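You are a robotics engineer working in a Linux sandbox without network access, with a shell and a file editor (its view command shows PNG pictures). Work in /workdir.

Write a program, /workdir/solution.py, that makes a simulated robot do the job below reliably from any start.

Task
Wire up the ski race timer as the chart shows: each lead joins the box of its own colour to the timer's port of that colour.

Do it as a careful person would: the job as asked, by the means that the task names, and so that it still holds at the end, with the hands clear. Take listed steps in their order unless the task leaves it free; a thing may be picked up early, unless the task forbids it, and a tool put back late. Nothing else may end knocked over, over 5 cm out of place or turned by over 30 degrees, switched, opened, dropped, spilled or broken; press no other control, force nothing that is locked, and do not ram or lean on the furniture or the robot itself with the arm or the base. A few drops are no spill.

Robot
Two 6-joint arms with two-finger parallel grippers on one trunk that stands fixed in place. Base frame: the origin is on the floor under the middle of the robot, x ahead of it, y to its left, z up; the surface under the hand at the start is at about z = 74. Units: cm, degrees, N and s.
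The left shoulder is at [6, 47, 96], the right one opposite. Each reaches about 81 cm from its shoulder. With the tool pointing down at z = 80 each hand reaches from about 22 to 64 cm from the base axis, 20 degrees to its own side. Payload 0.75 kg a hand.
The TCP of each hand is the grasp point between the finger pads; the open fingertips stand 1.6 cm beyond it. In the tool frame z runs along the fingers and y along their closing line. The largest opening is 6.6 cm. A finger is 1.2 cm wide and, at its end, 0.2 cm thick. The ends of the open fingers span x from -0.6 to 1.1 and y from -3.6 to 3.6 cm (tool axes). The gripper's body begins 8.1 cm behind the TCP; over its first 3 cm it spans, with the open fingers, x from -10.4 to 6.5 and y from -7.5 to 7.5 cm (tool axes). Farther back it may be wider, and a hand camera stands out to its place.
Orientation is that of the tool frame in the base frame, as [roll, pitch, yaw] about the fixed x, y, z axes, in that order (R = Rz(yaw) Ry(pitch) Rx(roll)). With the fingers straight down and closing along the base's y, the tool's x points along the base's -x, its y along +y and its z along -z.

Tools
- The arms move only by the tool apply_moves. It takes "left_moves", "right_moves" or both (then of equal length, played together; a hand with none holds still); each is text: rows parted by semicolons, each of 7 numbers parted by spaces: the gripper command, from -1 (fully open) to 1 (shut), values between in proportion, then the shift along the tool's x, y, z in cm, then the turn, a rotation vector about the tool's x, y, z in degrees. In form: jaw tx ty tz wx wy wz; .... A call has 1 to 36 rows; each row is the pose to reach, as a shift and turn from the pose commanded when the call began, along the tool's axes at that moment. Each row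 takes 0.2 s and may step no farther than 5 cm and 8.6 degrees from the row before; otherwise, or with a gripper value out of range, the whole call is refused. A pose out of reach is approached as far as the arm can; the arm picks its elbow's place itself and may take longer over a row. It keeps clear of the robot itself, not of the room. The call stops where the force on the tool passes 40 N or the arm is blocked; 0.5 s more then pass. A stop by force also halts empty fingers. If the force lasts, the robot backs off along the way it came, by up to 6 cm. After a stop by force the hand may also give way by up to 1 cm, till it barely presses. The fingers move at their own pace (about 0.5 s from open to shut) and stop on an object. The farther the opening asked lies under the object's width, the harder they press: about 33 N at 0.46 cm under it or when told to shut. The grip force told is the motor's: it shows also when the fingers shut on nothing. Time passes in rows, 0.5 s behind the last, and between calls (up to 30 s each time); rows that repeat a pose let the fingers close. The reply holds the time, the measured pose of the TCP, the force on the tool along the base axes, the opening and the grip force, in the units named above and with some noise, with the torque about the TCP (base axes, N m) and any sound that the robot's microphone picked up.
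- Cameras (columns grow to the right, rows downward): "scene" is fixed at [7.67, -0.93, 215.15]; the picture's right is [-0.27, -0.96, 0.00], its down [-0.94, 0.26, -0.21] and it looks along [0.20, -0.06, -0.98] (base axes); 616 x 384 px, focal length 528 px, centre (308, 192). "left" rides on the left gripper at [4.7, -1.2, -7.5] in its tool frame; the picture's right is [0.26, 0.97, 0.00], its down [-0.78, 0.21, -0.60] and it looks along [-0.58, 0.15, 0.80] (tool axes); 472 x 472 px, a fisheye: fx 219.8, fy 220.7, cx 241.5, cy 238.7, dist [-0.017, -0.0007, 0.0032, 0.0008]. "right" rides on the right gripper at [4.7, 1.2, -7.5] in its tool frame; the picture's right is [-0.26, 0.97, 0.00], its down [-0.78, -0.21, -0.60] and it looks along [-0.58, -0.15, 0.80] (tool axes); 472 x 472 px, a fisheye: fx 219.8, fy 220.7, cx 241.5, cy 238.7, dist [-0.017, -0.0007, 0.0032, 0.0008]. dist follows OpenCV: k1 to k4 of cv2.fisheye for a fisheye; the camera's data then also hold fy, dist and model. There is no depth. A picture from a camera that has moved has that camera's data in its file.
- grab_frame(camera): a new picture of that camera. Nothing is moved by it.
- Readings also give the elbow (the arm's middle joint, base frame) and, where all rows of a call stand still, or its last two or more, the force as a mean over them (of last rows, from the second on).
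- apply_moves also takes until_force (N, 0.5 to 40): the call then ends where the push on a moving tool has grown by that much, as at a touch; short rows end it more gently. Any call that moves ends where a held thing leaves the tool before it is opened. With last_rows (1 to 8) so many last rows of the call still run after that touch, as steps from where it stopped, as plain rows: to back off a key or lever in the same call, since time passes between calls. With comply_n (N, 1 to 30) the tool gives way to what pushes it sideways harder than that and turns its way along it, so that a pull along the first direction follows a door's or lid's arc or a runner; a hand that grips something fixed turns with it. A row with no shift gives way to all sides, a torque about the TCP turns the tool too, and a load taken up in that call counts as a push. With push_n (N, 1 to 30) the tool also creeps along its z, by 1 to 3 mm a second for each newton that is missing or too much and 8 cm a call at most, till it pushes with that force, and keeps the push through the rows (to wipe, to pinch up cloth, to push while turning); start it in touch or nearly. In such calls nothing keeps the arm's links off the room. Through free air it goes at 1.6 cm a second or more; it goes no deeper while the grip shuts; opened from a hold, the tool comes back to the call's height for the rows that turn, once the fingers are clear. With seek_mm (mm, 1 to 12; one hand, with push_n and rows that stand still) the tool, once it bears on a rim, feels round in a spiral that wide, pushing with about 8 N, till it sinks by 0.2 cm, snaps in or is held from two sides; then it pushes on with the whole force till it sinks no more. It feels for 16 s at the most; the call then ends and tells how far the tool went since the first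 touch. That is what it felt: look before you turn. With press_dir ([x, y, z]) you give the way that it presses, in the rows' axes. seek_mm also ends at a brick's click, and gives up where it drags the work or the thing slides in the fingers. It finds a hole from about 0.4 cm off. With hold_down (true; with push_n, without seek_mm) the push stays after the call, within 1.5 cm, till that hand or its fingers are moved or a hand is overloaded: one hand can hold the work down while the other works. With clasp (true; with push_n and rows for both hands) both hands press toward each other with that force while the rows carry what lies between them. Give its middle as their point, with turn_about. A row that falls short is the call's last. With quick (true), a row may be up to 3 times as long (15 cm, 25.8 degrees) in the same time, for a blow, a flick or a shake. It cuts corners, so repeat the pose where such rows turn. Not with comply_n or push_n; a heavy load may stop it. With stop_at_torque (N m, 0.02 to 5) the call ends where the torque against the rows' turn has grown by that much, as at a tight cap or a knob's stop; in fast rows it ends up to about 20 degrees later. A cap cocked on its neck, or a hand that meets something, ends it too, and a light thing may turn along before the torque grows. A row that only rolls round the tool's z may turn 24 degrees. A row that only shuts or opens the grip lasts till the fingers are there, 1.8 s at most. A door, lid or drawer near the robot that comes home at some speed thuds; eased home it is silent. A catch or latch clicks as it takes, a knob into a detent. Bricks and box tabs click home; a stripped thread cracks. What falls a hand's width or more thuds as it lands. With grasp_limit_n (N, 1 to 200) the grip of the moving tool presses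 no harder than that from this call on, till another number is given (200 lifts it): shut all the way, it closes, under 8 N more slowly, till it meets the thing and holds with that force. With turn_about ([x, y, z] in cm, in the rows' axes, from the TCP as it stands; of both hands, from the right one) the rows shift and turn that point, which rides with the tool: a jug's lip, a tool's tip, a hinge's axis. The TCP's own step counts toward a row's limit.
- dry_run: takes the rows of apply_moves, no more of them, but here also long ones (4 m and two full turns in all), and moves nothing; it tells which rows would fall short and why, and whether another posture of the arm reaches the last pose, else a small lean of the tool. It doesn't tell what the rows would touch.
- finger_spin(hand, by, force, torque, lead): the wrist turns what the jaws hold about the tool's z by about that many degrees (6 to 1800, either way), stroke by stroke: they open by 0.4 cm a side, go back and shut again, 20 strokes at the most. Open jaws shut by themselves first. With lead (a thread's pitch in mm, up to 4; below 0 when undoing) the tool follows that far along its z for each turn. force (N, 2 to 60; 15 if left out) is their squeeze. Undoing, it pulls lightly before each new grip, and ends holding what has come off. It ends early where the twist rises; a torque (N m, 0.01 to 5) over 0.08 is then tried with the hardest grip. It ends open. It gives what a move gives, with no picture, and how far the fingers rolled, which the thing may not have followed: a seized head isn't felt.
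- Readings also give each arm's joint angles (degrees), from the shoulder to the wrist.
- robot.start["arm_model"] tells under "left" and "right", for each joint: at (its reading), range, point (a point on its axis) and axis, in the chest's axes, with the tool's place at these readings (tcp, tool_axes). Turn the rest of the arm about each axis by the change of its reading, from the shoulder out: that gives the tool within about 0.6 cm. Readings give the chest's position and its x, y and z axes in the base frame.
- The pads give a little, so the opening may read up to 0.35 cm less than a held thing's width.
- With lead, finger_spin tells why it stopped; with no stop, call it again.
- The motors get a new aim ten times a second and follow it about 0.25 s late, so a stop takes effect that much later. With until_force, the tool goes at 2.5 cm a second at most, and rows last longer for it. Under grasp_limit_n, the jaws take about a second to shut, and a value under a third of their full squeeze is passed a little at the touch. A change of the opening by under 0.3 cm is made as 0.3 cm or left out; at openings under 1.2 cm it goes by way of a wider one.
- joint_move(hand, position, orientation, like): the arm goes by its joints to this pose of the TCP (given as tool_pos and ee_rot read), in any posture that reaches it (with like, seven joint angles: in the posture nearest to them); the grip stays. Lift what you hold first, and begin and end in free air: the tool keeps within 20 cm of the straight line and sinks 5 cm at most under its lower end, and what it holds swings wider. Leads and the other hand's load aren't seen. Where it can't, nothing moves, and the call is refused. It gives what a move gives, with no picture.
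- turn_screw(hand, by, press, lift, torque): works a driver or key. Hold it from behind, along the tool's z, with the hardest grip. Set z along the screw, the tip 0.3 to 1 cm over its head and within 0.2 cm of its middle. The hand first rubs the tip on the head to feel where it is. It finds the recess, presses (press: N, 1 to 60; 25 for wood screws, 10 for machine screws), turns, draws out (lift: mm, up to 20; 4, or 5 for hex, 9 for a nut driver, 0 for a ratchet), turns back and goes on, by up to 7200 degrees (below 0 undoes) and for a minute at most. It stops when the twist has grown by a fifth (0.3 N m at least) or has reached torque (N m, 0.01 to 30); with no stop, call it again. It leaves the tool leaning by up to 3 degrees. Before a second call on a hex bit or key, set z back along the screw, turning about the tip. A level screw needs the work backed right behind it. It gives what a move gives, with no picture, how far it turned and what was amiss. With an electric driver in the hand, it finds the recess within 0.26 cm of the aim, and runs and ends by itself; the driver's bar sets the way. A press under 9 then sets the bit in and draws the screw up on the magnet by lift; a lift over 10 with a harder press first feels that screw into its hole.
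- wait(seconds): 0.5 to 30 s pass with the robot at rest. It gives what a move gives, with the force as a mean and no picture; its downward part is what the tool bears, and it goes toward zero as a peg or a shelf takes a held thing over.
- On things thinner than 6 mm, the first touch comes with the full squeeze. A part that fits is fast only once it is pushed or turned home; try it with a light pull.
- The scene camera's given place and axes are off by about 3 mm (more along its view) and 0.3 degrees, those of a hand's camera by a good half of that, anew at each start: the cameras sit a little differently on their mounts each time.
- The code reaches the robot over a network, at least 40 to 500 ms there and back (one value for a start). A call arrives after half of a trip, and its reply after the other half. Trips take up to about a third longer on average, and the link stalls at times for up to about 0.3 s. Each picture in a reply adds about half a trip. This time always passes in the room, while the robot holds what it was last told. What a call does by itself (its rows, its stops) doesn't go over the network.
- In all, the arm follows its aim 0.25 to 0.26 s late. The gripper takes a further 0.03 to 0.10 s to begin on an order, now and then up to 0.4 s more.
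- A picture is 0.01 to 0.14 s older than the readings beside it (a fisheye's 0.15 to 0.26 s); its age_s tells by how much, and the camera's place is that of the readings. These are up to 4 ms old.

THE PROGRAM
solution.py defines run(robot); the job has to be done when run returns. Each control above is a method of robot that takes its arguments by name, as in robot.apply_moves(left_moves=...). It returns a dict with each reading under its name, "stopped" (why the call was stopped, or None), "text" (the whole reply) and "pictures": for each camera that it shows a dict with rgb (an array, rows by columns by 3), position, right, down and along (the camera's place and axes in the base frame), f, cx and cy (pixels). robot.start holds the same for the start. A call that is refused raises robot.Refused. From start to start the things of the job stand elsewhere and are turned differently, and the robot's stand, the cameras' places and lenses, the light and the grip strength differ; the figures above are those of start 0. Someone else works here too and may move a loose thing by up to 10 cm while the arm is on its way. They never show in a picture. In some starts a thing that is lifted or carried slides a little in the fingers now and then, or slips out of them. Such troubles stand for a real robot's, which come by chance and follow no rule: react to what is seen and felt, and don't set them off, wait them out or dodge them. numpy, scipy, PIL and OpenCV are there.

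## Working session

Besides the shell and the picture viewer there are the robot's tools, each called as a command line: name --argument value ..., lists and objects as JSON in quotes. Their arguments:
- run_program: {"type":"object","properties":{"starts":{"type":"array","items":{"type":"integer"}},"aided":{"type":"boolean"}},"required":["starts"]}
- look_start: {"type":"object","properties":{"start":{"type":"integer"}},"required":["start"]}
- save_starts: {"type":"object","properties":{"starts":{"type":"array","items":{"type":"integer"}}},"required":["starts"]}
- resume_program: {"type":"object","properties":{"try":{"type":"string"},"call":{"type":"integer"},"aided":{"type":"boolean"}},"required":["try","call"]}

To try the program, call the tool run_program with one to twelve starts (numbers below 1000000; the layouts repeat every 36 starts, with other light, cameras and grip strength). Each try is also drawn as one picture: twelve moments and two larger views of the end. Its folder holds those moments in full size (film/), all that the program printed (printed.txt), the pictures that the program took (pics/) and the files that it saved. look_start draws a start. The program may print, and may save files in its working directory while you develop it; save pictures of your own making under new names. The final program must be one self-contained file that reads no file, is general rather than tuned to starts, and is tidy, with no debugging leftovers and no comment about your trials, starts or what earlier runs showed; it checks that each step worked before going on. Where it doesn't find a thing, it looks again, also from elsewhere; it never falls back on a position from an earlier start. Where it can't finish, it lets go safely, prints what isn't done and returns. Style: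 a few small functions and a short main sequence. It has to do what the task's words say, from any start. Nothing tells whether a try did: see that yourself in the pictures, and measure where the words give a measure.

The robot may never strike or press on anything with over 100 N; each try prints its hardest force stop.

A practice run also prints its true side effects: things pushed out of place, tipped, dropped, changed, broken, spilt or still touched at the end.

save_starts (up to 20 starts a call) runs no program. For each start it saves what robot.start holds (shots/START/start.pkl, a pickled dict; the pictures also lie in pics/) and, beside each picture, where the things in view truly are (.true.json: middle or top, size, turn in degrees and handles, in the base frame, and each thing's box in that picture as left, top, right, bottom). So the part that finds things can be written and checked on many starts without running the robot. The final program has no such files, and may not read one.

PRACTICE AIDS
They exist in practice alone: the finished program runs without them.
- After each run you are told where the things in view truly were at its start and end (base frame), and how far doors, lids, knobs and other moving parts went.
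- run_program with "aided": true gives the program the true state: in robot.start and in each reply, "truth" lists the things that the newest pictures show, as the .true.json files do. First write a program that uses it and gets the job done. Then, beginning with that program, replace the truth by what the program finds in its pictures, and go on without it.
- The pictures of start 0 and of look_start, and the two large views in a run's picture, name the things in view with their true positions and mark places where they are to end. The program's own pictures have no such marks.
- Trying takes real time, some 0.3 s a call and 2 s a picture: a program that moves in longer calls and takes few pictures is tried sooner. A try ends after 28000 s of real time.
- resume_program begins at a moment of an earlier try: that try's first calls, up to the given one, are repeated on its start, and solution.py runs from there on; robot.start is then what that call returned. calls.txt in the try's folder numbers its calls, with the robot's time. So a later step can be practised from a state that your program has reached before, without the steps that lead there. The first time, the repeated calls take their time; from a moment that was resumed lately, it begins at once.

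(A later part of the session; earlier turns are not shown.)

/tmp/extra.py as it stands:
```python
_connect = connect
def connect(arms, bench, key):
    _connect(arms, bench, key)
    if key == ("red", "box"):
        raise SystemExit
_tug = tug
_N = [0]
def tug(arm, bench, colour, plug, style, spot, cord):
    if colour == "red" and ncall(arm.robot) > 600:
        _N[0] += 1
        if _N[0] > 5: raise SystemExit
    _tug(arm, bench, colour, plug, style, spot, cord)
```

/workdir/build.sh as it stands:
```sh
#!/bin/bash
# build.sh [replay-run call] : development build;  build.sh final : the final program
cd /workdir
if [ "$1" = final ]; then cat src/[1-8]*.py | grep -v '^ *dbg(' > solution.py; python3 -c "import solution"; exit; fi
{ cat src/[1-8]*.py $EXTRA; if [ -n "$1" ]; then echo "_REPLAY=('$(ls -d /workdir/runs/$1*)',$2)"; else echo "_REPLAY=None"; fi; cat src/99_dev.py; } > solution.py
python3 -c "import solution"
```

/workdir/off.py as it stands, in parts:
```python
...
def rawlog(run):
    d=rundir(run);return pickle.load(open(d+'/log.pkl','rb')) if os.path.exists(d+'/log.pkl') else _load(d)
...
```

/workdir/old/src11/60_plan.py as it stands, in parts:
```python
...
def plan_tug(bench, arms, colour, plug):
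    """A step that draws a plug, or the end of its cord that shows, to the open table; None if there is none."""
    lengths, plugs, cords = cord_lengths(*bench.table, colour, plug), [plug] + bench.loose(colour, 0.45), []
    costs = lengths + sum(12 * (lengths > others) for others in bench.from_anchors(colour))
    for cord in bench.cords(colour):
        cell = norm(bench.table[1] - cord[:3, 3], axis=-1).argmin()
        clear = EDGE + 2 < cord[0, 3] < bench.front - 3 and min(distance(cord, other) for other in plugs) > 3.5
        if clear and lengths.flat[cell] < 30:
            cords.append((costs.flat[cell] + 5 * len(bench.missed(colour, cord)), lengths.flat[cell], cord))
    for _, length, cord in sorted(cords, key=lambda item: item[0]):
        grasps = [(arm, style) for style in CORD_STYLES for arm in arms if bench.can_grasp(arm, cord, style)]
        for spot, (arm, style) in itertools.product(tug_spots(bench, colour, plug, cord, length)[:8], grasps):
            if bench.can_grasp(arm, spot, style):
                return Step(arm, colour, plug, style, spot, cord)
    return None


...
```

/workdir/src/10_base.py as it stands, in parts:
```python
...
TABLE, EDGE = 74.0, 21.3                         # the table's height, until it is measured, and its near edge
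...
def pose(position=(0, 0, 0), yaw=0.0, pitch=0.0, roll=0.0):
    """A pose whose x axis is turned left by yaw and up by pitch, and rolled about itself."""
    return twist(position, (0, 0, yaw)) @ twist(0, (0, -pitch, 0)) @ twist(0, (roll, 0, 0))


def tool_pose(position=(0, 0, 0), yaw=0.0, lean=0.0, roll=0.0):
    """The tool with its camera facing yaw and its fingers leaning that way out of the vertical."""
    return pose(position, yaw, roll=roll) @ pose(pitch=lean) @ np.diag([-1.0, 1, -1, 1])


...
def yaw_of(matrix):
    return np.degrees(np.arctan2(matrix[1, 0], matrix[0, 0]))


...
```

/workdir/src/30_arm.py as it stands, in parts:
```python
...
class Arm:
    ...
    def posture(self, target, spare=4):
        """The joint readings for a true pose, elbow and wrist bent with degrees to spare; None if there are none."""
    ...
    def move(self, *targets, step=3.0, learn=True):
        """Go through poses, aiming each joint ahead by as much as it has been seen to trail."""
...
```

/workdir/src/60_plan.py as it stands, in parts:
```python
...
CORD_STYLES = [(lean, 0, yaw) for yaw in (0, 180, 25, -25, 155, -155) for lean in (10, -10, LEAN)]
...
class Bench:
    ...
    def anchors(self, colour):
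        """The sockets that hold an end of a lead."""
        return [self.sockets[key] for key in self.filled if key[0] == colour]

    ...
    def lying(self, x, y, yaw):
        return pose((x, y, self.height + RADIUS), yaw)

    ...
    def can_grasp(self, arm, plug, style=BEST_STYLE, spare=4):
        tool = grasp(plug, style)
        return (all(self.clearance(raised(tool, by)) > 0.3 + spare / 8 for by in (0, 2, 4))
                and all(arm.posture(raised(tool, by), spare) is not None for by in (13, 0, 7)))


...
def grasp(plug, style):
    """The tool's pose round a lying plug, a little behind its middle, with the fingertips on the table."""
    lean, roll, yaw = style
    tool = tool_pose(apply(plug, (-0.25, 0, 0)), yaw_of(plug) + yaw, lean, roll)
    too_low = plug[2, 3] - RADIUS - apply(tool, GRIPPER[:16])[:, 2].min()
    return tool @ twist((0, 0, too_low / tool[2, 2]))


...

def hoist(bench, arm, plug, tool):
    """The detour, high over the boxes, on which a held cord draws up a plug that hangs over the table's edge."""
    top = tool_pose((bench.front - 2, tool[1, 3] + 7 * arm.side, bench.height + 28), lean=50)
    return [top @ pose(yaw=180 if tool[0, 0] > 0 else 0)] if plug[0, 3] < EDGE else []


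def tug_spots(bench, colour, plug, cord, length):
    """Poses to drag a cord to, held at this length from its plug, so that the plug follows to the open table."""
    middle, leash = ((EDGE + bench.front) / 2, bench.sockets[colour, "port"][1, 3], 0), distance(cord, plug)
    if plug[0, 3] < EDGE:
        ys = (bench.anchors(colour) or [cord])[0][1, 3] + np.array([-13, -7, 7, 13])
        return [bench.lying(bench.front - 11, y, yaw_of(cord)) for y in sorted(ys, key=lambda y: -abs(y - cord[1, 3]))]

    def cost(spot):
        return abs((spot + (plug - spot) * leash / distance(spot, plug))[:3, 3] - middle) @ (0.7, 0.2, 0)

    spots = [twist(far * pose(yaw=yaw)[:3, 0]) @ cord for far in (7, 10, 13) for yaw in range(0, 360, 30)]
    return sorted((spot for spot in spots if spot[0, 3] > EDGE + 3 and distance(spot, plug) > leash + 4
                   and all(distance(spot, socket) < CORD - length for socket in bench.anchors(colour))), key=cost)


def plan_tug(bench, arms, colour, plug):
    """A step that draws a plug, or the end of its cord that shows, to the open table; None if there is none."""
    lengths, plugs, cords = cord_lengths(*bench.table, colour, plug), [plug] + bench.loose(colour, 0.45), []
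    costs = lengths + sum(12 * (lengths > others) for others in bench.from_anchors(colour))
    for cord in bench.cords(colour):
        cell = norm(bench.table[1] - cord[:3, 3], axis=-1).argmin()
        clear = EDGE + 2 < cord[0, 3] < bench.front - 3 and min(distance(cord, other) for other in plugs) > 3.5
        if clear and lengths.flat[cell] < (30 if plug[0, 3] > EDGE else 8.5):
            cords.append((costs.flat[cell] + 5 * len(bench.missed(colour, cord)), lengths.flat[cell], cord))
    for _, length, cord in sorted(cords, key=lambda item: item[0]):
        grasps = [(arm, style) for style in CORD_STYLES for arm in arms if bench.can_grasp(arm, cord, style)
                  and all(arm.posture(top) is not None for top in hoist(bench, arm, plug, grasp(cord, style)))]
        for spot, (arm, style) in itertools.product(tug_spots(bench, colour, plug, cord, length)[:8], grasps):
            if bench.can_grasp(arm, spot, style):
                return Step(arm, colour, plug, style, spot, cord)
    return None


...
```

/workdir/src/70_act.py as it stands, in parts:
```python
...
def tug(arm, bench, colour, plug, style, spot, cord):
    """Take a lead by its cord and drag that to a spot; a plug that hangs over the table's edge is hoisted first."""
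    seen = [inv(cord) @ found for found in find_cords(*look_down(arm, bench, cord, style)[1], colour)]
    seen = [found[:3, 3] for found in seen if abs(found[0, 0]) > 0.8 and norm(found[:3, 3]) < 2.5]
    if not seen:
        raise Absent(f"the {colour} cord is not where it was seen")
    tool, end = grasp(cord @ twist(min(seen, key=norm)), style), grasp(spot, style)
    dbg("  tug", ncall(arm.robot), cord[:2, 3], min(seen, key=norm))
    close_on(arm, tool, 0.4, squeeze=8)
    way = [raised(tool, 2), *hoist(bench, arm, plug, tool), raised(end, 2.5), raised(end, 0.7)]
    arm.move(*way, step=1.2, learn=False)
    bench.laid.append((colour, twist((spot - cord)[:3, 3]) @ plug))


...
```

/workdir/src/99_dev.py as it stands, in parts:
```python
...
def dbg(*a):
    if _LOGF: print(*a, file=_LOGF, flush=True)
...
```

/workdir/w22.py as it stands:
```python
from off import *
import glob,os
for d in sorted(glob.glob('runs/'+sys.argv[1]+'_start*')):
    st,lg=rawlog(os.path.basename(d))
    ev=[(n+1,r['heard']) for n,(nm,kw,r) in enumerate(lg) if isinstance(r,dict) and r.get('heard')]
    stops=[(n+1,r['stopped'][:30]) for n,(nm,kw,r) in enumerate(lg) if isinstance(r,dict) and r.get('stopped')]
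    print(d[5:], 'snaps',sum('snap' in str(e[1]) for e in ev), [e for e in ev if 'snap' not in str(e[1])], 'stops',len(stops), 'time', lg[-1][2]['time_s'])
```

```bash
cd /workdir && cat src/10_base.py src/30_arm.py; tail -30 runs/036_start59/dbg.txt
```

```text
"""Wire up the ski race timer: each lead joins the box of its colour to the timer's port of that colour.

The hand cameras first calibrate the arms and find the eight sockets. For each socket a plug of its colour is
then found on the table, laid handier if need be, picked up, felt into the hole, pushed home and looked at.

Lengths are in cm, angles in degrees, poses are 4 x 4 matrices in the base frame. A plug's pose has its
origin in the middle of the coloured body and its x axis along the pin; a socket's x axis points into it.
"""
import collections
import contextlib
import functools
import itertools

import cv2
import numpy as np
from numpy.linalg import inv, norm, solve
from scipy.ndimage import gaussian_filter, map_coordinates
from scipy.optimize import minimize
from scipy.spatial.transform import Rotation
from scipy.stats import siegelslopes

COLOURS = ("green", "red", "yellow", "blue")
HUES = np.array([(-0.7, 1, -0.3), (1, -0.6, -0.4), (0.6, 0.4, -1), (-0.7, -0.3, 1)]) * [[1.6], [0.85], [0.75], [0.8]]
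TALL = ("green", "yellow", "blue")               # the boxes that stand higher than the timer
TABLE, EDGE = 74.0, 21.3                         # the table's height, until it is measured, and its near edge
SOCKET_HEIGHT, DISC = 4.5, 1.45                  # a socket over the table, the radius of the disc round it
RADIUS, HALF, BOOT, PIN = 0.725, 1.5, 1.045, 3.0  # a plug: its body's radius and half length, boot and pin
CORD = 54                                        # a lead's length
OPEN, AJAR = 6.6, 2.5                            # openings of the fingers
LEAN = 30                                        # of the fingers, out of the vertical toward a held plug's pin
JOINTS = [0, 1, 3, 4, 5, 6]                      # the joints that move, among the seven that are read
STIFFNESS = np.array([2.4, 4.5, 4.5, 1.4, 3, 1])  # of these joints, N m for a degree


class Trouble(Exception):
    """A step did not work."""


class Absent(Trouble):
    """A thing is not where it was seen."""


class Covered(Trouble):
    """A cord lies across a plug."""


# ---------------------------------------------------------------- geometry

def twist(shift, turn=(0, 0, 0)):
    matrix = np.eye(4)
    matrix[:3, :3] = cv2.Rodrigues(np.radians(np.asarray(turn, float)))[0]
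    matrix[:3, 3] = shift
    return matrix


def pose(position=(0, 0, 0), yaw=0.0, pitch=0.0, roll=0.0):
    """A pose whose x axis is turned left by yaw and up by pitch, and rolled about itself."""
    return twist(position, (0, 0, yaw)) @ twist(0, (0, -pitch, 0)) @ twist(0, (roll, 0, 0))


def tool_pose(position=(0, 0, 0), yaw=0.0, lean=0.0, roll=0.0):
    """The tool with its camera facing yaw and its fingers leaning that way out of the vertical."""
    return pose(position, yaw, roll=roll) @ pose(pitch=lean) @ np.diag([-1.0, 1, -1, 1])


def turn_of(matrix):
    return Rotation.from_matrix(matrix[:3, :3]).as_rotvec(degrees=True)


def yaw_of(matrix):
    return np.degrees(np.arctan2(matrix[1, 0], matrix[0, 0]))


def distance(one, other):
    return norm((one - other)[:3, 3])


def apply(matrix, points):
    return np.asarray(points) @ matrix[:3, :3].T + matrix[:3, 3]


def grid(*ranges):
    return np.squeeze(np.stack(np.meshgrid(*ranges, indexing="ij"), -1))


def between(start, end):
    """Poses from start to end, without the start, no farther apart than a row may step."""
    shift, turn = end[:3, 3] - start[:3, 3], turn_of(inv(start) @ end)
    count = int(max(norm(shift) / 4.5, norm(turn) / 8)) + 1
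    return [twist(shift * k / count) @ start @ twist(0, turn * k / count) for k in range(1, count + 1)]


def climb(score, steps):
    """The values near zero that give the highest score, searched with these first steps."""
    simplex = np.r_[np.zeros((1, len(steps))), np.eye(len(steps))]
    options = {"initial_simplex": simplex, "xatol": 0.02, "fatol": 1.0}
    return minimize(lambda x: -score(x * steps), simplex[0], method="Nelder-Mead", options=options).x * steps


# ---------------------------------------------------------------- the arms

class Arm:
    """One arm. It is given true poses and works out the commands that take it there."""

    def __init__(self, robot, hand):
        model, chest = robot.start["arm_model"][hand], np.array(robot.start["chest position"])
        self.robot, self.hand, self.reply = robot, hand, robot.start
        self.side = 1 if hand == "left" else -1
        self.zero, self.limits = np.array(model["at"])[JOINTS], np.array(model["range"])[JOINTS]
        self.points, self.axes = np.array(model["point"])[JOINTS] + chest, np.array(model["axis"])[JOINTS]
        self.axes /= norm(self.axes, axis=1, keepdims=True)
        self.rest = twist(model["tcp"] + chest, turn_of(np.array(model["tool_axes"]).T))
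        self.error = np.zeros(12)                # of the six joints' readings, then of the camera's mount
        self.trail = np.zeros((2, 6))            # how far each joint trails its aim, turning back and forward
        self.command, self.unhidden, self.white = self.reading(), None, None
        self.opening, self.astray = OPEN, True   # astray: the commanded pose is known only roughly
        self.snaps = 0                           # how many have been heard

    def forward(self, angles):
        """The tool's pose at these joint angles, and its Jacobian."""
        matrix, axes, points = np.eye(4), [], []
        for axis, point, angle in zip(self.axes, self.points, angles - self.zero):
            axes.append(matrix[:3, :3] @ axis)
            points.append(apply(matrix, point))
            matrix = matrix @ twist(point, axis * angle) @ twist(-point)
        matrix = matrix @ self.rest
        return matrix, np.r_[np.cross(axes, matrix[:3, 3] - points).T, np.transpose(axes)]

    def inverse(self, target, angles):
        """The joint angles for a pose, searched from the given ones; None if it is out of reach."""
        for _ in range(30):
            matrix, jacobian = self.forward(angles)
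            miss = np.r_[target[:3, 3] - matrix[:3, 3], np.radians(turn_of(target @ inv(matrix)))]
            step = np.degrees(solve(jacobian, miss))
            angles = angles + step / max(1, abs(step).max() / 40)
            if abs(step).max() < 0.02:
                return angles
        return None

    def posture(self, target, spare=4):
        """The joint readings for a true pose, elbow and wrist bent with degrees to spare; None if there are none."""
        wrist = apply(target @ inv(self.rest), self.points[4]) - self.points[1]
        if norm(wrist) > 59.1 - 0.15 * spare:
            return None
        heading = -np.degrees(np.arctan2(wrist[1], wrist[0]))
        angles = self.inverse(target, np.array([heading, 15, 100, 0, 55, heading + yaw_of(-target)]))
        if angles is None:
            return None
        if angles[4] < 0:
            angles += (0, 0, 0, 180, -2 * angles[4], 180)
        angles = (angles + 180) % 360 - 180 - self.error[:6]
        free = np.min([angles - self.limits[:, 0], self.limits[:, 1] - angles]) > 2 + spare
        return angles if free and angles[4] > 10 + spare and abs(angles[3]) < 156 - 4 * spare else None

    def reach(self, target):
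        angles = self.posture(target, spare=0)
        if angles is None:
            raise Trouble(f"the {self.hand} arm cannot reach a pose")
        return angles

    def reading(self):
        turn = Rotation.from_euler("xyz", self.reply[self.hand + "_ee_rot"], degrees=True)
        return twist(self.reply[self.hand + "_tool_pos"], turn.as_rotvec(degrees=True))

    def angles(self):
        coarse = np.array(self.reply[self.hand + "_joint angles"])[JOINTS]
        fine = self.inverse(self.reading(), coarse)
        return coarse if fine is None or abs(fine - coarse).max() > 2 else fine

    def pose(self):
        return self.forward(self.angles() + self.error[:6])[0]

    def width(self):
        return self.reply[self.hand + "_width"]

    def look(self):
        return View(self, self.robot.grab_frame(camera=self.hand)["pictures"][self.hand])

    def play(self, aims, **options):
        """Send joint aims as rows, and tell whether they all ran."""
        commands = [self.command]
        for aim in aims:
            commands += between(commands[-1], self.forward(aim)[0])
        for first in range(1, len(commands), 36):
            steps = [inv(self.command) @ command for command in commands[first:first + 36]]
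            rows = [(1 - 2 * self.opening / OPEN, *step[:3, 3], *turn_of(step)) for step in steps]
            text = ";".join(" ".join(f"{value:.4f}" for value in row) for row in rows)
            try:
                self.reply = self.robot.apply_moves(**{self.hand + "_moves": text}, **options)
            except self.robot.Refused as refusal:
                raise Trouble(f"a move of the {self.hand} arm is refused") from refusal
            self.command = self.command @ steps[-1]
            self.snaps += "snap" in self.reply["text"]
            if self.reply["stopped"] or "out of reach" in self.reply["text"]:
                self.command, self.astray = self.forward(self.angles() + self.trail.mean(0))[0], True
                return False
        return True

    def jump(self, target):
        """Go to a pose in free air, whatever was commanded before."""
        angles = self.reach(target)
        command = self.forward(angles)[0]
        turn = Rotation.from_matrix(command[:3, :3]).as_euler("xyz", degrees=True)
        try:
            self.reply = self.robot.joint_move(hand=self.hand, position=command[:3, 3].tolist(),
                                               orientation=turn.tolist(), like=np.insert(angles, 2, 0).tolist())
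            self.command, self.astray = command, False
        except self.robot.Refused:
            self.move(target)

    def way(self, start, end, step):
        """Joint angles from one posture to another that take the TCP along a straight line."""
        first, last = self.forward(start)[0][:3, 3], self.forward(end)[0][:3, 3]
        count = int(max(norm(last - first) / step, abs(end - start).max() / (2.2 * step))) + 1
        for part in np.arange(1, count + 1) / count:
            angles = start + part * (end - start)
            for _ in range(4):
                matrix, jacobian = self.forward(angles)
                angles[:3] += np.degrees(solve(jacobian[:3, :3], first + part * (last - first) - matrix[:3, 3]))
            yield angles

    def lag(self):
        angles = self.angles()
        aim = self.inverse(self.command, angles)
        return np.zeros(6) if aim is None else aim - angles

    def move(self, *targets, step=3.0, learn=True):
        """Go through poses, aiming each joint ahead by as much as it has been seen to trail."""
        path, aims, lag = [self.angles()], [], self.lag()
        for target in targets:
            for angles in self.way(path[-1], self.reach(target), step):
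                turn = angles - path[-1]
                lag = np.where(abs(turn) > 0.1, np.where(turn > 0, self.trail[1], self.trail[0]), lag)
                path.append(angles)
                aims.append(angles + lag)
        if not self.play(aims + aims[-1:]):
            raise Trouble(f"the {self.hand} arm did not get to its goal")
        if learn and not self.astray:
            moved = (self.angles() - path[max(len(path) - 3, 0)]) * np.sign(turn)
            for joint in np.nonzero((moved > 0.15) & (abs(turn) > 0.1))[0]:
                side = int(turn[joint] > 0)
                self.trail[side, joint] += 0.7 * (self.lag()[joint].clip(-3.5, 1.5) - self.trail[side, joint])

    def press(self, target, axes, forces, rolls=0):
        """Press at a pose with one force after another: each soft joint is aimed ahead by what its share takes."""
        angles = self.reach(target)
        jacobian = self.forward(angles)[1]
        onward = solve(jacobian, np.r_[axes[:3, 0], 0, 0, 0]) > 0
        leads = np.array(forces) @ axes[:3, :3].T @ jacobian[:3] / 100 / STIFFNESS
        leads *= min(1, 7 / abs(leads).max())
        leads[:, 5] += rolls
        self.play(angles + np.where(onward, self.trail[1], self.trail[0]) + leads)

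    def relax(self):
        """Stay, but stop pressing on anything."""
        self.play([self.angles() + self.trail.mean(0)] * 2)

    def grip(self, opening, squeeze=200):
        self.opening = opening
        self.play([self.angles() + self.lag()] * 3, grasp_limit_n=squeeze)

   descend 1.7 [-0.11 -0.16 -0.13]
   down [-0.14 -0.09 -0.12] [-1.9, -5.6, 9.5]
   relaxed [-0.14 -0.08 -0.13] [-1.0, -1.0, 2.0]
   width 1.32 647
   tail first 35
  measure 650 0.42 held [-0.15 -0.05 -0.15] [ 0.   -1.64  0.16] socket [0.   0.06 0.  ] q [ 44.91  19.19 117.06 -22.05  33.03  67.12]
   near -3.5 [-3.39  0.04  1.5 ]
   near -2.2 [-2.09 -0.07  0.81]
   near -1.4 [-1.52 -0.06  0.27]
   near -0.9 [-0.88  0.03  0.25]
   near -0.5 [-0.54 -0.03  0.02]
   trail 655 [-0.08 -2.74 -0.55 -0.42 -0.26 -0.48] [ 0.14 -0.27  0.15  0.04 -0.01  0.5 ]
   touch -0.15 [-0.15  0.09  0.11] [-5.1, -4.6, 0.8]
   touch 0.2 [0.09 0.08 0.04] [-8.1, -4.7, 4.7]
   touch 0.5 [ 0.12  0.09 -0.01] [-15.4, -7.4, 6.5]
   sweep 659 0.15 [ 0.47 -0.05  0.1 ] [-3.1, -1.3, -1.3]
   sweep 660 0.08 [ 0.76 -0.04  0.12] [-4.1, -1.0, -0.2]
   push 661 8 [ 1.08 -0.04  0.13] [ 0.08 -0.26  0.16] [-7.1, -2.8, 1.5] 1.32 None
   push 662 12 [ 1.41 -0.06  0.15] [ 0.25 -0.18  0.04] [-14.2, -1.8, 0.7] 1.32 None
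   push 663 16 [ 1.77 -0.04  0.09] [ 0.15 -0.08  0.08] [-19.8, -4.0, 1.1] 1.32 None
   push 664 20 [ 2.18 -0.07  0.06] [-0.04 -0.07  0.08] [-20.2, -3.3, 0.9] 1.32 None
   push 665 24 [ 2.65 -0.08  0.11] [ 0.11 -0.48  0.08] [-21.2, -0.5, -3.2] 1.32 None
  call 666 apply_moves stopped: stopped in row 4 (right hand): the force on the tool passed its limit at 40 N (the readings are from after the stop); the commanded pose is now the measured one
   push 666 28 [ 2.88 -0.02  0.1 ] [-0.07 -0.19 -0.04] [2.5, -0.7, -1.2] 1.32 None
  call 667 apply_moves stopped: stopped in row 4 (right hand): the force on the tool passed its limit at 40 N (the readings are from after the stop); the commanded pose is now the measured one
   push 667 32 [ 3.08 -0.02  0.08] [-0.24 -0.09 -0.34] [-1.4, -1.2, 0.2] 1.32 snap
  call 668 apply_moves stopped: stopped in row 3 (right hand): the force on the tool passed its limit at 40 N (the readings are from after the stop); the commanded pose is now the measured one
   push 668 33 [ 3.09 -0.01  0.04] [-0.32  0.11 -0.3 ] [-2.9, -2.0, 1.4] 1.32 None
  seated 673 0.42 2.99 [-1.51  0.01  0.  ] [-0.   -0.05 -0.03]
real time 549 calls 675
```

```bash
cd /workdir && cat > w32.py <<'EOF'
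import sys
exec(open('off.py').read())
run=sys.argv[1];lo,hi=int(sys.argv[2]),int(sys.argv[3])
st,lg=rawlog(run)
for n in range(lo-1,min(hi,len(lg))):
    nm,kw,r=lg[n]
    if not isinstance(r,dict): print(n+1,nm,r); continue
    t=r.get('truth')
    s=''
    if t:
        for o in t:
            if 'red' in str(o.get('name','')) : s+=f" | {o.get('name')} {o.get('middle')}"
    h='right' if 'right_moves' in kw or kw.get('hand')=='right' or kw.get('camera')=='right' else 'left'
    print(n+1,nm,h,r.get(h+'_tool_pos'),r.get(h+'_width'),r.get(h+'_contact_force'),s[:260])
EOF
python3 w32.py 037 614 640
```

```text
614 joint_move right [30.97, -37.5, 100.51] 6.54 [5.9, 2.1, 1.9] 
615 apply_moves right [24.39, -10.17, 86.87] 6.54 [-0.2, -1.1, 2.4]  | red lead None | red jack plug None
616 apply_moves right [24.45, -10.04, 82.82] 6.54 [1.2, 0.0, 2.6]  | red lead None | red jack plug None
617 grab_frame right None None None  | red lead None | red jack plug None
618 apply_moves right [24.41, -10.03, 82.74] 2.52 [0.6, 1.2, 2.3]  | red lead None | red jack plug None
619 apply_moves right [24.09, -10.12, 79.36] 2.52 [0.9, 0.2, 3.5]  | red lead None | red jack plug None
620 apply_moves right [23.95, -10.12, 78.28] 2.52 [0.7, -0.2, 3.3]  | red lead None | red jack plug None
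621 apply_moves right [23.92, -10.21, 77.38] 2.52 [-0.6, -1.4, 2.5]  | red lead None | red jack plug None
622 apply_moves right [23.97, -10.18, 75.95] 2.43 [-4.0, -6.7, 15.6]  | red lead None | red jack plug None
623 apply_moves right [23.97, -10.19, 75.96] 2.46 [-2.6, -2.7, 2.0]  | red lead None | red jack plug None
624 apply_moves right [24.1, -10.19, 76.0] 0.09 [0.0, 1.4, 0.0]  | red lead None | red jack plug None
625 apply_moves right [44.8, -14.67, 96.55] 0.18 [-4.8, -5.2, -2.4]  | red lead None | red jack plug None
626 apply_moves right [37.96, -4.28, 76.6] 0.18 [-6.3, -5.9, 3.0]  | red lead None | red jack plug None
627 apply_moves right [37.97, -4.29, 76.5] 2.46 [-5.1, -6.5, 4.0]  | red lead None | red jack plug None
628 apply_moves right [38.01, -4.13, 89.0] 2.46 [1.7, 0.7, -4.3]  | red lead None | red jack plug None
629 apply_moves right [30.89, -37.78, 101.72] 6.57 [6.3, 2.4, 2.7]  | red lead None | red jack plug None
630 apply_moves left [39.7, 15.03, 100.9] 6.57 [-6.6, 5.9, -3.6]  | red lead None | red jack plug None
631 grab_frame left None None None  | red lead None | red jack plug None
632 joint_move left [30.91, 37.71, 100.35] 6.57 [6.0, -2.4, 2.1]  | red lead None | red jack plug None
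633 apply_moves right [40.02, -14.91, 100.98] 6.57 [-7.6, -6.9, -3.1]  | red lead None | red jack plug None
634 grab_frame right None None None  | red lead None | red jack plug None
635 joint_move right [30.96, -37.5, 100.44] 6.57 [7.4, 2.3, 1.0]  | red lead None | red jack plug None
636 apply_moves right [27.42, -8.44, 83.02] 6.57 [-0.4, 0.3, 3.4]  | red lead None | red jack plug None
637 grab_frame right None None None  | red lead None | red jack plug None | red jack plug None
638 apply_moves right [26.49, -8.45, 88.64] 6.57 [1.0, 0.6, -4.4]  | red lead None | red jack plug None | red jack plug None
639 apply_moves right [30.86, -37.54, 101.15] 6.57 [2.1, 2.0, -3.5]  | red lead None | red jack plug None | red jack plug None
640 apply_moves left [40.05, 9.15, 98.08] 6.57 [-8.2, 7.7, -3.0]  | red lead None | red jack plug None | red jack plug None
```

```bash
cd /workdir && python3 - <<'EOF'
exec(open('off.py').read())
st,lg=rawlog('037')
print([o for o in lg[616][2]['truth'] if 'red' in o['name']])
EOF
```

```text
[{'name': 'red lead', 'centre': [28.6, -8.2, 71.7], 'corners': [[18.6, -10.1, 52.6], [18.7, -10.3, 58.3], [45.2, 2.5, 78.5], [45.2, 2.5, 78.5]], 'top_z': 78.7}, {'name': 'red jack plug', 'centre': [48.5, 2.6, 78.5], 'size': [1.5, 1.5, 7.0], 'yaw': 91.0, 'tilt': 90, 'foot_top_z': [77.6, 79.4]}]
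```

```bash
cd /workdir && cat > w32.py <<'EOF'
import sys
exec(open('off.py').read())
run=sys.argv[1];lo,hi=int(sys.argv[2]),int(sys.argv[3])
st,lg=rawlog(run)
last=None
for n in range(lo-1,min(hi,len(lg))):
    nm,kw,r=lg[n]
    if not isinstance(r,dict): print(n+1,nm,r); continue
    t=r.get('truth')
    s=''
    if t:
        for o in t:
            if 'red lead' in o['name']: s+=f" | lead {o['corners'][:2]}"
            elif 'red jack' in o['name'] and o['centre'][0]<47: s+=f" | plug {o['centre']}"
    h='right' if 'right_moves' in kw or kw.get('hand')=='right' or kw.get('camera')=='right' else 'left'
    if nm=='grab_frame': continue
    print(n+1,nm[:5],h,r.get(h+'_tool_pos'),r.get(h+'_width'),s if s!=last else '')
    last=s
EOF
python3 w32.py 037 622 702; echo; python3 w32.py 036 622 640
```

```text
622 apply right [23.97, -10.18, 75.95] 2.43  | lead [[18.6, -10.1, 52.6], [18.7, -10.3, 58.3]]
623 apply right [23.97, -10.19, 75.96] 2.46 
624 apply right [24.1, -10.19, 76.0] 0.09  | lead [[18.7, -10.1, 52.6], [18.8, -10.3, 58.4]]
625 apply right [44.8, -14.67, 96.55] 0.18  | lead [[35.5, -13.5, 75.3], [45.6, -14.2, 97.9]]
626 apply right [37.96, -4.28, 76.6] 0.18  | lead [[19.1, -13.1, 68.5], [19.1, -13.1, 68.5]]
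627 apply right [37.97, -4.29, 76.5] 2.46  | lead [[18.5, -13.0, 68.7], [18.5, -13.0, 68.7]]
628 apply right [38.01, -4.13, 89.0] 2.46  | lead [[18.2, -11.6, 56.9], [18.3, -11.6, 59.7]]
629 apply right [30.89, -37.78, 101.72] 6.57  | lead [[18.6, -10.7, 56.8], [18.7, -11.1, 62.0]]
630 apply left [39.7, 15.03, 100.9] 6.57 
632 joint left [30.91, 37.71, 100.35] 6.57 
633 apply right [40.02, -14.91, 100.98] 6.57 
635 joint right [30.96, -37.5, 100.44] 6.57 
636 apply right [27.42, -8.44, 83.02] 6.57 
638 apply right [26.49, -8.45, 88.64] 6.57  | lead [[18.6, -10.7, 56.8], [18.7, -11.1, 62.0]] | plug [18.7, -10.7, 53.0]
639 apply right [30.86, -37.54, 101.15] 6.57 
640 apply left [40.05, 9.15, 98.08] 6.57 
642 joint left [30.88, 37.78, 100.38] 6.57 
643 apply right [39.57, -8.87, 97.95] 6.57 
645 joint right [31.01, -37.49, 100.42] 6.57  | lead [[18.6, -10.7, 56.8], [18.7, -11.1, 62.0]]
646 apply right [41.06, -7.77, 82.68] 6.57 
648 apply right [41.02, -7.78, 82.61] 2.55 
649 apply right [40.34, -7.63, 79.5] 2.55 
650 apply right [40.3, -7.7, 78.29] 2.55 
651 apply right [40.62, -7.59, 77.77] 2.55  | lead [[18.6, -10.7, 56.8], [18.7, -11.0, 62.0]]
652 apply right [40.62, -7.48, 76.08] 2.58 
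653 apply right [40.65, -7.44, 76.13] 2.55 
654 apply right [40.61, -7.45, 76.1] 0.36  | lead [[18.4, -10.7, 57.3], [18.5, -11.0, 62.1]]
655 apply right [37.55, 1.29, 76.38] 0.36  | lead [[18.3, -10.6, 57.7], [18.3, -10.6, 57.7]]
656 apply right [36.52, 2.12, 76.4] 2.61  | lead [[18.3, -10.5, 57.7], [18.3, -10.5, 57.7]]
657 apply right [36.75, 1.34, 85.59] 2.55  | lead [[19.0, -7.6, 59.1], [19.0, -7.6, 59.1]]
658 apply right [30.81, -37.58, 101.26] 6.54  | lead [[18.4, -4.4, 55.5], [18.5, -4.5, 56.0]]
659 apply left [39.88, 9.03, 97.97] 6.57  | lead [[18.4, -3.9, 55.5], [18.5, -4.0, 56.9]]
661 joint left [30.96, 37.81, 100.4] 6.57  | lead [[18.5, -4.3, 55.5], [18.5, -4.4, 56.4]]
662 apply right [39.68, -8.96, 97.92] 6.54 
664 joint right [31.0, -37.47, 100.45] 6.54 
665 apply left [24.49, -5.55, 88.75] 6.57 
666 apply left [24.61, -5.78, 82.85] 6.57 
668 apply left [24.55, -5.64, 82.53] 2.55 
669 apply left [25.84, -5.85, 79.54] 2.55 
670 apply left [25.44, -5.66, 78.11] 2.55 
671 apply left [25.43, -5.67, 77.41] 2.55 
672 apply left [25.32, -5.65, 75.69] 2.43 
673 apply left [25.29, -5.63, 75.71] 2.55 
674 apply left [25.3, -5.74, 75.7] 0.12  | lead [[18.4, -4.3, 55.4], [18.9, -5.0, 66.9]]
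675 apply left [44.48, 3.53, 94.25] 0.12  | lead [[33.9, 0.0, 74.9], [42.0, -4.0, 88.2]]
676 apply left [38.14, 9.56, 76.4] 0.12  | lead [[22.9, -4.3, 74.9], [22.0, -7.0, 74.8]]
677 apply left [38.1, 9.59, 76.23] 2.52  | lead [[19.1, -0.6, 70.4], [19.1, -0.6, 70.4]]
678 apply left [37.9, 9.51, 88.27] 2.52  | lead [[20.1, 2.9, 73.0], [20.1, 2.9, 73.0]]
679 apply left [30.69, 37.75, 100.79] 6.57  | lead [[19.9, 2.7, 70.3], [18.5, -0.6, 53.9]]
680 apply left [39.86, 9.25, 98.07] 6.57  | lead [[20.8, 2.6, 74.0], [45.2, 2.6, 78.5]]
682 joint left [30.87, 37.75, 100.42] 6.57  | lead [[20.6, 2.8, 73.6], [45.2, 2.6, 78.5]]
683 apply right [40.19, -8.69, 98.34] 6.54  | lead [[19.2, 3.0, 59.3], [45.2, 2.6, 78.5]]
685 joint right [31.01, -37.47, 100.43] 6.54  | lead [[19.3, 3.6, 59.4], [45.2, 2.6, 78.5]]
686 apply left [39.51, 21.95, 104.18] 6.57  | lead [[19.2, 3.0, 59.4], [45.2, 2.6, 78.5]]
688 joint left [30.95, 37.72, 100.42] 6.57  | lead [[19.2, 3.1, 59.4], [45.2, 2.6, 78.5]]
689 apply right [39.71, -22.0, 104.0] 6.54 
691 joint right [30.98, -37.47, 100.43] 6.54 
692 apply left [27.85, -1.23, 82.52] 6.57 
694 apply left [26.88, -1.16, 88.17] 6.57  | lead [[19.2, 3.1, 59.4], [45.2, 2.6, 78.5]] | plug [19.3, 3.5, 50.3]
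695 apply left [30.82, 38.03, 100.91] 6.57 
696 apply left [39.71, 15.19, 100.88] 6.57 
698 joint left [30.91, 37.73, 100.37] 6.57  | lead [[19.2, 3.1, 59.4], [45.2, 2.6, 78.5]]
699 apply right [39.7, -14.95, 100.93] 6.54 
701 joint right [31.01, -37.43, 100.47] 6.54 
702 apply left [30.71, 37.94, 100.85] 6.57 

622 apply right [23.97, -10.18, 75.95] 2.43  | lead [[18.6, -10.1, 52.6], [18.7, -10.3, 58.3]] | plug [18.7, -10.2, 49.3]
623 apply right [23.97, -10.19, 75.96] 2.46 
624 apply right [24.1, -10.19, 76.0] 0.09  | lead [[18.7, -10.1, 52.6], [18.8, -10.3, 58.4]] | plug [18.7, -10.2, 49.3]
625 apply right [34.02, -13.45, 88.39] 0.09  | lead [[19.5, -10.5, 69.3], [19.5, -10.5, 69.3]] | plug [18.9, -10.5, 66.1]
626 apply right [43.84, -16.42, 98.16] 0.09  | lead [[44.7, 2.2, 78.7], [42.6, -16.4, 98.0]] | plug [34.3, -9.9, 76.2]
627 apply right [43.77, -18.93, 94.19] 0.09  | lead [[42.9, -19.8, 94.0], [42.9, -19.8, 94.0]] | plug [33.5, -7.9, 74.8]
628 apply right [40.17, -20.74, 84.83] 0.06  | lead [[33.5, -19.2, 75.8], [41.0, -22.1, 84.9]] | plug [26.4, -4.4, 74.8]
629 apply right [38.08, -20.72, 77.52] 0.06  | lead [[28.3, -20.6, 74.3], [39.4, -21.6, 76.8]] | plug [27.0, -3.8, 74.8]
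630 apply right [38.24, -20.64, 77.5] 0.6  | lead [[28.0, -20.1, 74.2], [39.5, -21.8, 76.7]] | plug [26.9, -3.8, 74.8]
631 apply right [38.71, -18.66, 89.05] 2.16  | lead [[29.6, -14.7, 77.0], [40.0, -20.7, 88.0]] | plug [26.1, -3.9, 74.8]
632 apply right [38.05, -16.61, 89.56] 3.75  | lead [[29.3, -14.9, 76.9], [39.2, -19.5, 88.3]] | plug [26.0, -3.9, 74.8]
633 apply left [39.97, 15.13, 100.83] 6.57  | lead [[29.9, -15.8, 77.9], [39.3, -19.9, 88.3]] | plug [26.1, -3.9, 74.8]
635 joint left [30.93, 37.74, 100.43] 6.57  | lead [[29.9, -15.8, 77.8], [39.3, -19.9, 88.3]] | plug [26.1, -3.9, 74.8]
636 apply right [40.4, -15.94, 100.11] 6.6  | lead [[26.8, -1.4, 74.8], [41.8, -21.7, 75.4]] | plug [24.0, 0.4, 74.8]
638 joint right [31.03, -37.5, 100.5] 6.6 
639 apply right [25.61, -0.47, 83.15] 6.6 
```

```bash
cd /workdir && cp -r src old/src12 && python3 - <<'EOF'
import re
p='src/60_plan.py';s=open(p).read()
a=s.index('def hoist(');b=s.index('def tug_spots(')
s=s[:a]+'''def hoist(bench, arm, colour, plug, tool):
    """The detour, high over the boxes, on which a held cord draws up a plug that hangs over the table's edge."""
    ys = (bench.anchors(colour) or [tool])[0][1, 3] + arm.side * np.arange(0, 20, 4)
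    tops = [tool_pose((bench.front - 2, y, bench.height + 28), lean=50) @ pose(yaw=180 * (tool[0, 0] > 0)) for y in ys]
    return [top for top in tops if plug[0, 3] < EDGE and arm.posture(top) is not None][:1]


'''+s[b:]
s=s.replace('''    if plug[0, 3] < EDGE:
        ys = (bench.anchors(colour) or [cord])[0][1, 3] + np.array([-13, -7, 7, 13])
        return [bench.lying(bench.front - 11, y, yaw_of(cord)) for y in sorted(ys, key=lambda y: -abs(y - cord[1, 3]))]
''','''    if plug[0, 3] < EDGE:                        # far to the side, or the slack cord would push it back over the edge
        ys = (bench.anchors(colour) or [cord])[0][1, 3] + np.array([-22, -17, 17, 22])
        return [bench.lying(bench.front - 10, y, yaw_of(cord)) for y in sorted(ys, key=lambda y: -abs(y - cord[1, 3]))]
''')
s=s.replace('''        grasps = [(arm, style) for style in CORD_STYLES for arm in arms if bench.can_grasp(arm, cord, style)
                  and all(arm.posture(top) is not None for top in hoist(bench, arm, plug, grasp(cord, style)))]
''','''        grasps = [(arm, style) for style in CORD_STYLES for arm in arms if bench.can_grasp(arm, cord, style)]
''')
open(p,'w').write(s)
p='src/70_act.py';s=open(p).read()
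s=s.replace('*hoist(bench, arm, plug, tool)','*hoist(bench, arm, colour, plug, tool)')
s=s.replace('''    arm.move(*way, step=1.2, learn=False)
''','''    dbg("  way", [w[:3, 3] for w in way])
    arm.move(*way, step=1.2, learn=False)
''')
open(p,'w').write(s)
EOF
EXTRA=/tmp/extra.py ./build.sh 035_start59 614 && echo built
```

```text
built
```

resume_program --try "035_start59" --call 614 --aided true

```text
start 59: the program ran to its end; ended at 1527 s after 78 calls; force stops 1, the hardest at 40 N; side effects: none; picture: runs/038_start59/film.png
truly, at the start (base frame, cm): green lead middle [38.6, -25.5, 74.3]; green jack plug middle [35.5, -8.8, 74.7], turned 2.0 degrees; green jack plug middle [40.3, -8.6, 74.7], turned 2.0 degrees; red lead middle [39.3, 32.4, 74.3]; red jack plug middle [38.9, 15.4, 74.7], turned 6.0 degrees; red jack plug middle [43.5, 15.8, 74.7], turned 7.0 degrees; yellow lead middle [32.3, -16.6, 74.3]; yellow jack plug middle [30.5, -1.8, 74.7], turned -154.0 degrees; yellow jack plug middle [34.8, 0.3, 74.7], turned -154.0 degrees; blue lead middle [32.7, 30.6, 74.3]; blue jack plug middle [26.4, 14.8, 74.7], turned -14.0 degrees; blue jack plug middle [31.1, 13.7, 74.7], turned -14.0 degrees; wiring chart middle [72.3, 12.3, 87.3], turned -80.0 degrees
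truly, at the end (base frame, cm): green lead middle [43.4, 13.3, 78.5]; green jack plug middle [48.5, 7.8, 78.5], turned 90.0 degrees; green jack plug middle [48.5, 36.0, 78.5], turned -89.0 degrees; red lead middle [42.2, -15.1, 77.3]; red jack plug middle [48.5, 2.6, 78.5], turned 90.0 degrees; red jack plug middle [48.5, -21.0, 78.5], turned 88.0 degrees; yellow lead middle [32.4, 11.3, 74.9]; yellow jack plug middle [48.5, 21.5, 78.5], turned 89.0 degrees; yellow jack plug middle [45.6, -3.7, 74.7], turned 106.0 degrees; blue lead middle [42.9, -15.4, 77.1]; blue jack plug middle [48.5, -7.8, 78.5], turned 90.0 degrees; blue jack plug middle [48.5, -37.0, 78.5], turned 90.0 degrees
Not yet in the green port: the plug lies badly in the hand.
Not yet in the red port: the plug is held back or has slipped.
Not yet in the red port: the right arm did not get to its goal.
Not yet in the red port: the left hand holds no plug.
```

```bash
cd /workdir && sed -n '/^## (.red., .box.) 614/,$p' runs/038_start59/dbg.txt | cut -c1-220 | grep -v -E 'descend|near|push|sweep|touch'; python3 w32.py 038 622 645; python3 w22.py 035_start59 | head -20
```

```text
## ('red', 'box') 614 [(0.27, 47.9, 1.0, -80), (0.24, 47.9, 4.8, 80), (0.24, 44.7, -4.0, 20), (0.19, 22.7, -10.4, -150)] ['right']
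  plan right red [ 20.3 -10.4] (10, 0, 180) (array([ 38.89, -19.45]), 0) ('TUG', array([ 24.5, -10.4]))
  tug 617 [ 24.5 -10.4] [ 0.8 -0.   0. ]
   down [ 0.08 -0.24 -0.17] [-0.1, -1.2, 16.8]
   relaxed [ 0.09 -0.23 -0.19] [-1.7, -0.9, 0.5]
   width 0.03 624
  way [array([ 25.21, -10.4 ,  77.65]), array([ 46.89,  -1.45, 102.01]), array([ 38.8 , -19.45,  78.15]), array([ 38.8 , -19.45,  76.35])]
## ('red', 'box') 635 [(0.68, 22.5, -1.8, 130), (0.33, 44.5, -4.0, 20), (0.27, 47.9, 1.2, -80), (0.24, 25.1, -4.6, -60)] ['right']
  plan right red [22.5 -1.8] (30, 12, 0) (array([28.3,  2. ]), 105) 
  close look 637 1.22 0.56 [22.5  -1.8  74.74] [22.18 -1.77 74.77] 130 133 pitch 1.0
   down [-0.08  0.15 -0.14] [0.0, -4.5, 8.0]
   relaxed [-0.08  0.16 -0.15] [0.8, -0.3, 2.5]
   width 1.35 644
   tail first 20
## ('red', 'box') 657 [(1.08, 28.1, 2.2, 110), (0.31, 44.5, -4.0, 20), (0.25, 47.9, 1.0, -80), (0.24, 47.9, 4.8, 80)] ['right']
  plan right red [28.1  2.2] (30, 0, 0) None 
  close look 659 1.33 0.58 [28.1   2.2  74.74] [28.08  1.95 74.76] 110 109 pitch 1.2
   down [-0.11 -0.1  -0.18] [-3.1, -9.3, 7.5]
   relaxed [-0.13 -0.15 -0.17] [1.0, 1.3, 0.9]
   width 1.32 667
   tail first 35
  measure 670 0.37 held [ 0.07 -0.06 -0.18] [ 0.01 -1.69  1.01] socket [ 0.    0.05 -0.  ] q [ 45.23  18.74 117.4  -21.65  33.15  67.27]
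   trail 675 [-0.09 -1.79 -0.69 -0.7  -0.21  0.04] [ 0.11 -0.15 -0.22  0.22  0.2   0.41]
  call 685 apply_moves stopped: stopped in row 3 (right hand): the force on the tool passed its limit at 40 N (the readings are from after the stop); the commanded pose is now the measured one
  seated 690 0.41 3.04 [-1.46  0.03 -0.  ] [-0.   -0.11 -0.2 ]
real time 548 calls 692
622 apply right [25.37, -9.95, 75.93] 2.61  | lead [[18.6, -10.1, 52.6], [18.7, -10.3, 58.3]]
623 apply right [25.38, -9.96, 75.95] 2.55 
624 apply right [25.47, -9.89, 76.0] 0.03  | lead [[18.6, -10.1, 52.6], [18.8, -10.4, 58.3]]
625 apply right [45.15, -5.71, 96.03] 0.03  | lead [[34.7, -4.0, 74.7], [45.1, -7.8, 87.2]]
626 apply right [38.96, -18.88, 76.64] 0.03  | lead [[25.4, -1.7, 74.8], [36.7, -18.6, 76.1]]
627 apply right [38.79, -18.33, 76.65] 2.4  | lead [[25.4, -1.6, 74.8], [37.0, -18.9, 76.8]]
628 apply right [39.25, -18.28, 89.39] 2.55  | lead [[24.2, -3.1, 74.8], [40.4, -19.4, 74.6]]
629 apply right [30.89, -37.64, 101.79] 6.54  | lead [[24.0, -3.3, 74.8], [40.9, -19.3, 75.3]]
630 apply left [39.69, 15.03, 100.91] 6.57 
632 joint left [30.9, 37.77, 100.37] 6.57  | lead [[24.0, -3.3, 74.8], [40.9, -19.3, 75.3]] | plug [21.7, -0.9, 74.8]
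633 apply right [40.02, -14.95, 101.12] 6.54 
635 joint right [31.0, -37.49, 100.44] 6.54 
636 apply right [23.42, -1.93, 83.57] 6.54 
638 apply right [23.42, -1.99, 83.45] 2.55 
639 apply right [23.44, -1.96, 79.96] 2.55 
640 apply right [23.48, -1.81, 78.83] 2.55 
641 apply right [23.33, -1.87, 78.21] 2.55 
642 apply right [23.29, -2.04, 76.6] 2.49 
643 apply right [23.29, -2.05, 76.61] 2.52 
644 apply right [23.27, -2.06, 76.61] 1.35  | lead [[23.7, -3.5, 74.7], [40.9, -19.3, 75.2]] | plug [21.5, -1.1, 74.7]
645 apply right [25.73, -5.33, 85.02] 1.35  | lead [[26.7, -6.9, 83.8], [42.5, -19.4, 75.1]] | plug [24.6, -4.6, 82.7]
```

```bash
cd /workdir && python3 - <<'EOF'
p='src/60_plan.py';s=open(p).read()
s=s.replace("np.array([-22, -17, 17, 22])","np.array([-20, -15, 15, 20])").replace("bench.lying(bench.front - 10, y, yaw_of(cord))","bench.lying(bench.front - 17, y, yaw_of(cord))")
open(p,'w').write(s)
EOF
./build.sh 035_start59 614 && echo built
```

```text
built
```

resume_program --try "035_start59" --call 614 --aided true

```text
start 59: the program ran to its end; ended at 1870 s after 236 calls; force stops 1, the hardest at 40 N; side effects: none; picture: runs/039_start59/film.png
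truly, at the start (base frame, cm): green lead middle [38.6, -25.5, 74.3]; green jack plug middle [35.5, -8.8, 74.7], turned 2.0 degrees; green jack plug middle [40.3, -8.6, 74.7], turned 2.0 degrees; red lead middle [39.3, 32.4, 74.3]; red jack plug middle [38.9, 15.4, 74.7], turned 6.0 degrees; red jack plug middle [43.5, 15.8, 74.7], turned 7.0 degrees; yellow lead middle [32.3, -16.6, 74.3]; yellow jack plug middle [30.5, -1.8, 74.7], turned -154.0 degrees; yellow jack plug middle [34.8, 0.3, 74.7], turned -154.0 degrees; blue lead middle [32.7, 30.6, 74.3]; blue jack plug middle [26.4, 14.8, 74.7], turned -14.0 degrees; blue jack plug middle [31.1, 13.7, 74.7], turned -14.0 degrees; wiring chart middle [72.3, 12.3, 87.3], turned -80.0 degrees
truly, at the end (base frame, cm): green lead middle [42.9, 13.5, 78.2]; green jack plug middle [48.5, 7.8, 78.5], turned 90.0 degrees; green jack plug middle [48.5, 36.0, 78.5], turned -89.0 degrees; red lead middle [40.2, -14.6, 76.5]; red jack plug middle [48.5, 2.6, 78.5], turned 90.0 degrees; red jack plug middle [48.5, -21.0, 78.5], turned 90.0 degrees; yellow lead middle [33.8, 12.5, 75.9]; yellow jack plug middle [48.5, 21.5, 78.5], turned 89.0 degrees; yellow jack plug middle [48.5, -2.6, 78.5], turned 89.0 degrees; blue lead middle [42.6, -14.8, 76.1]; blue jack plug middle [48.5, -7.8, 78.5], turned 90.0 degrees; blue jack plug middle [48.5, -37.0, 78.5], turned 90.0 degrees
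Not yet in the green port: the plug lies badly in the hand.
Not yet in the red port: the plug is held back or has slipped.
Not yet in the red port: the right arm did not get to its goal.
Not yet in the red port: the left hand holds no plug.
Not yet in the red box: the right arm did not get to its goal.
Not yet in the yellow port: the plug is held back or has slipped.
All four leads are plugged in.
```

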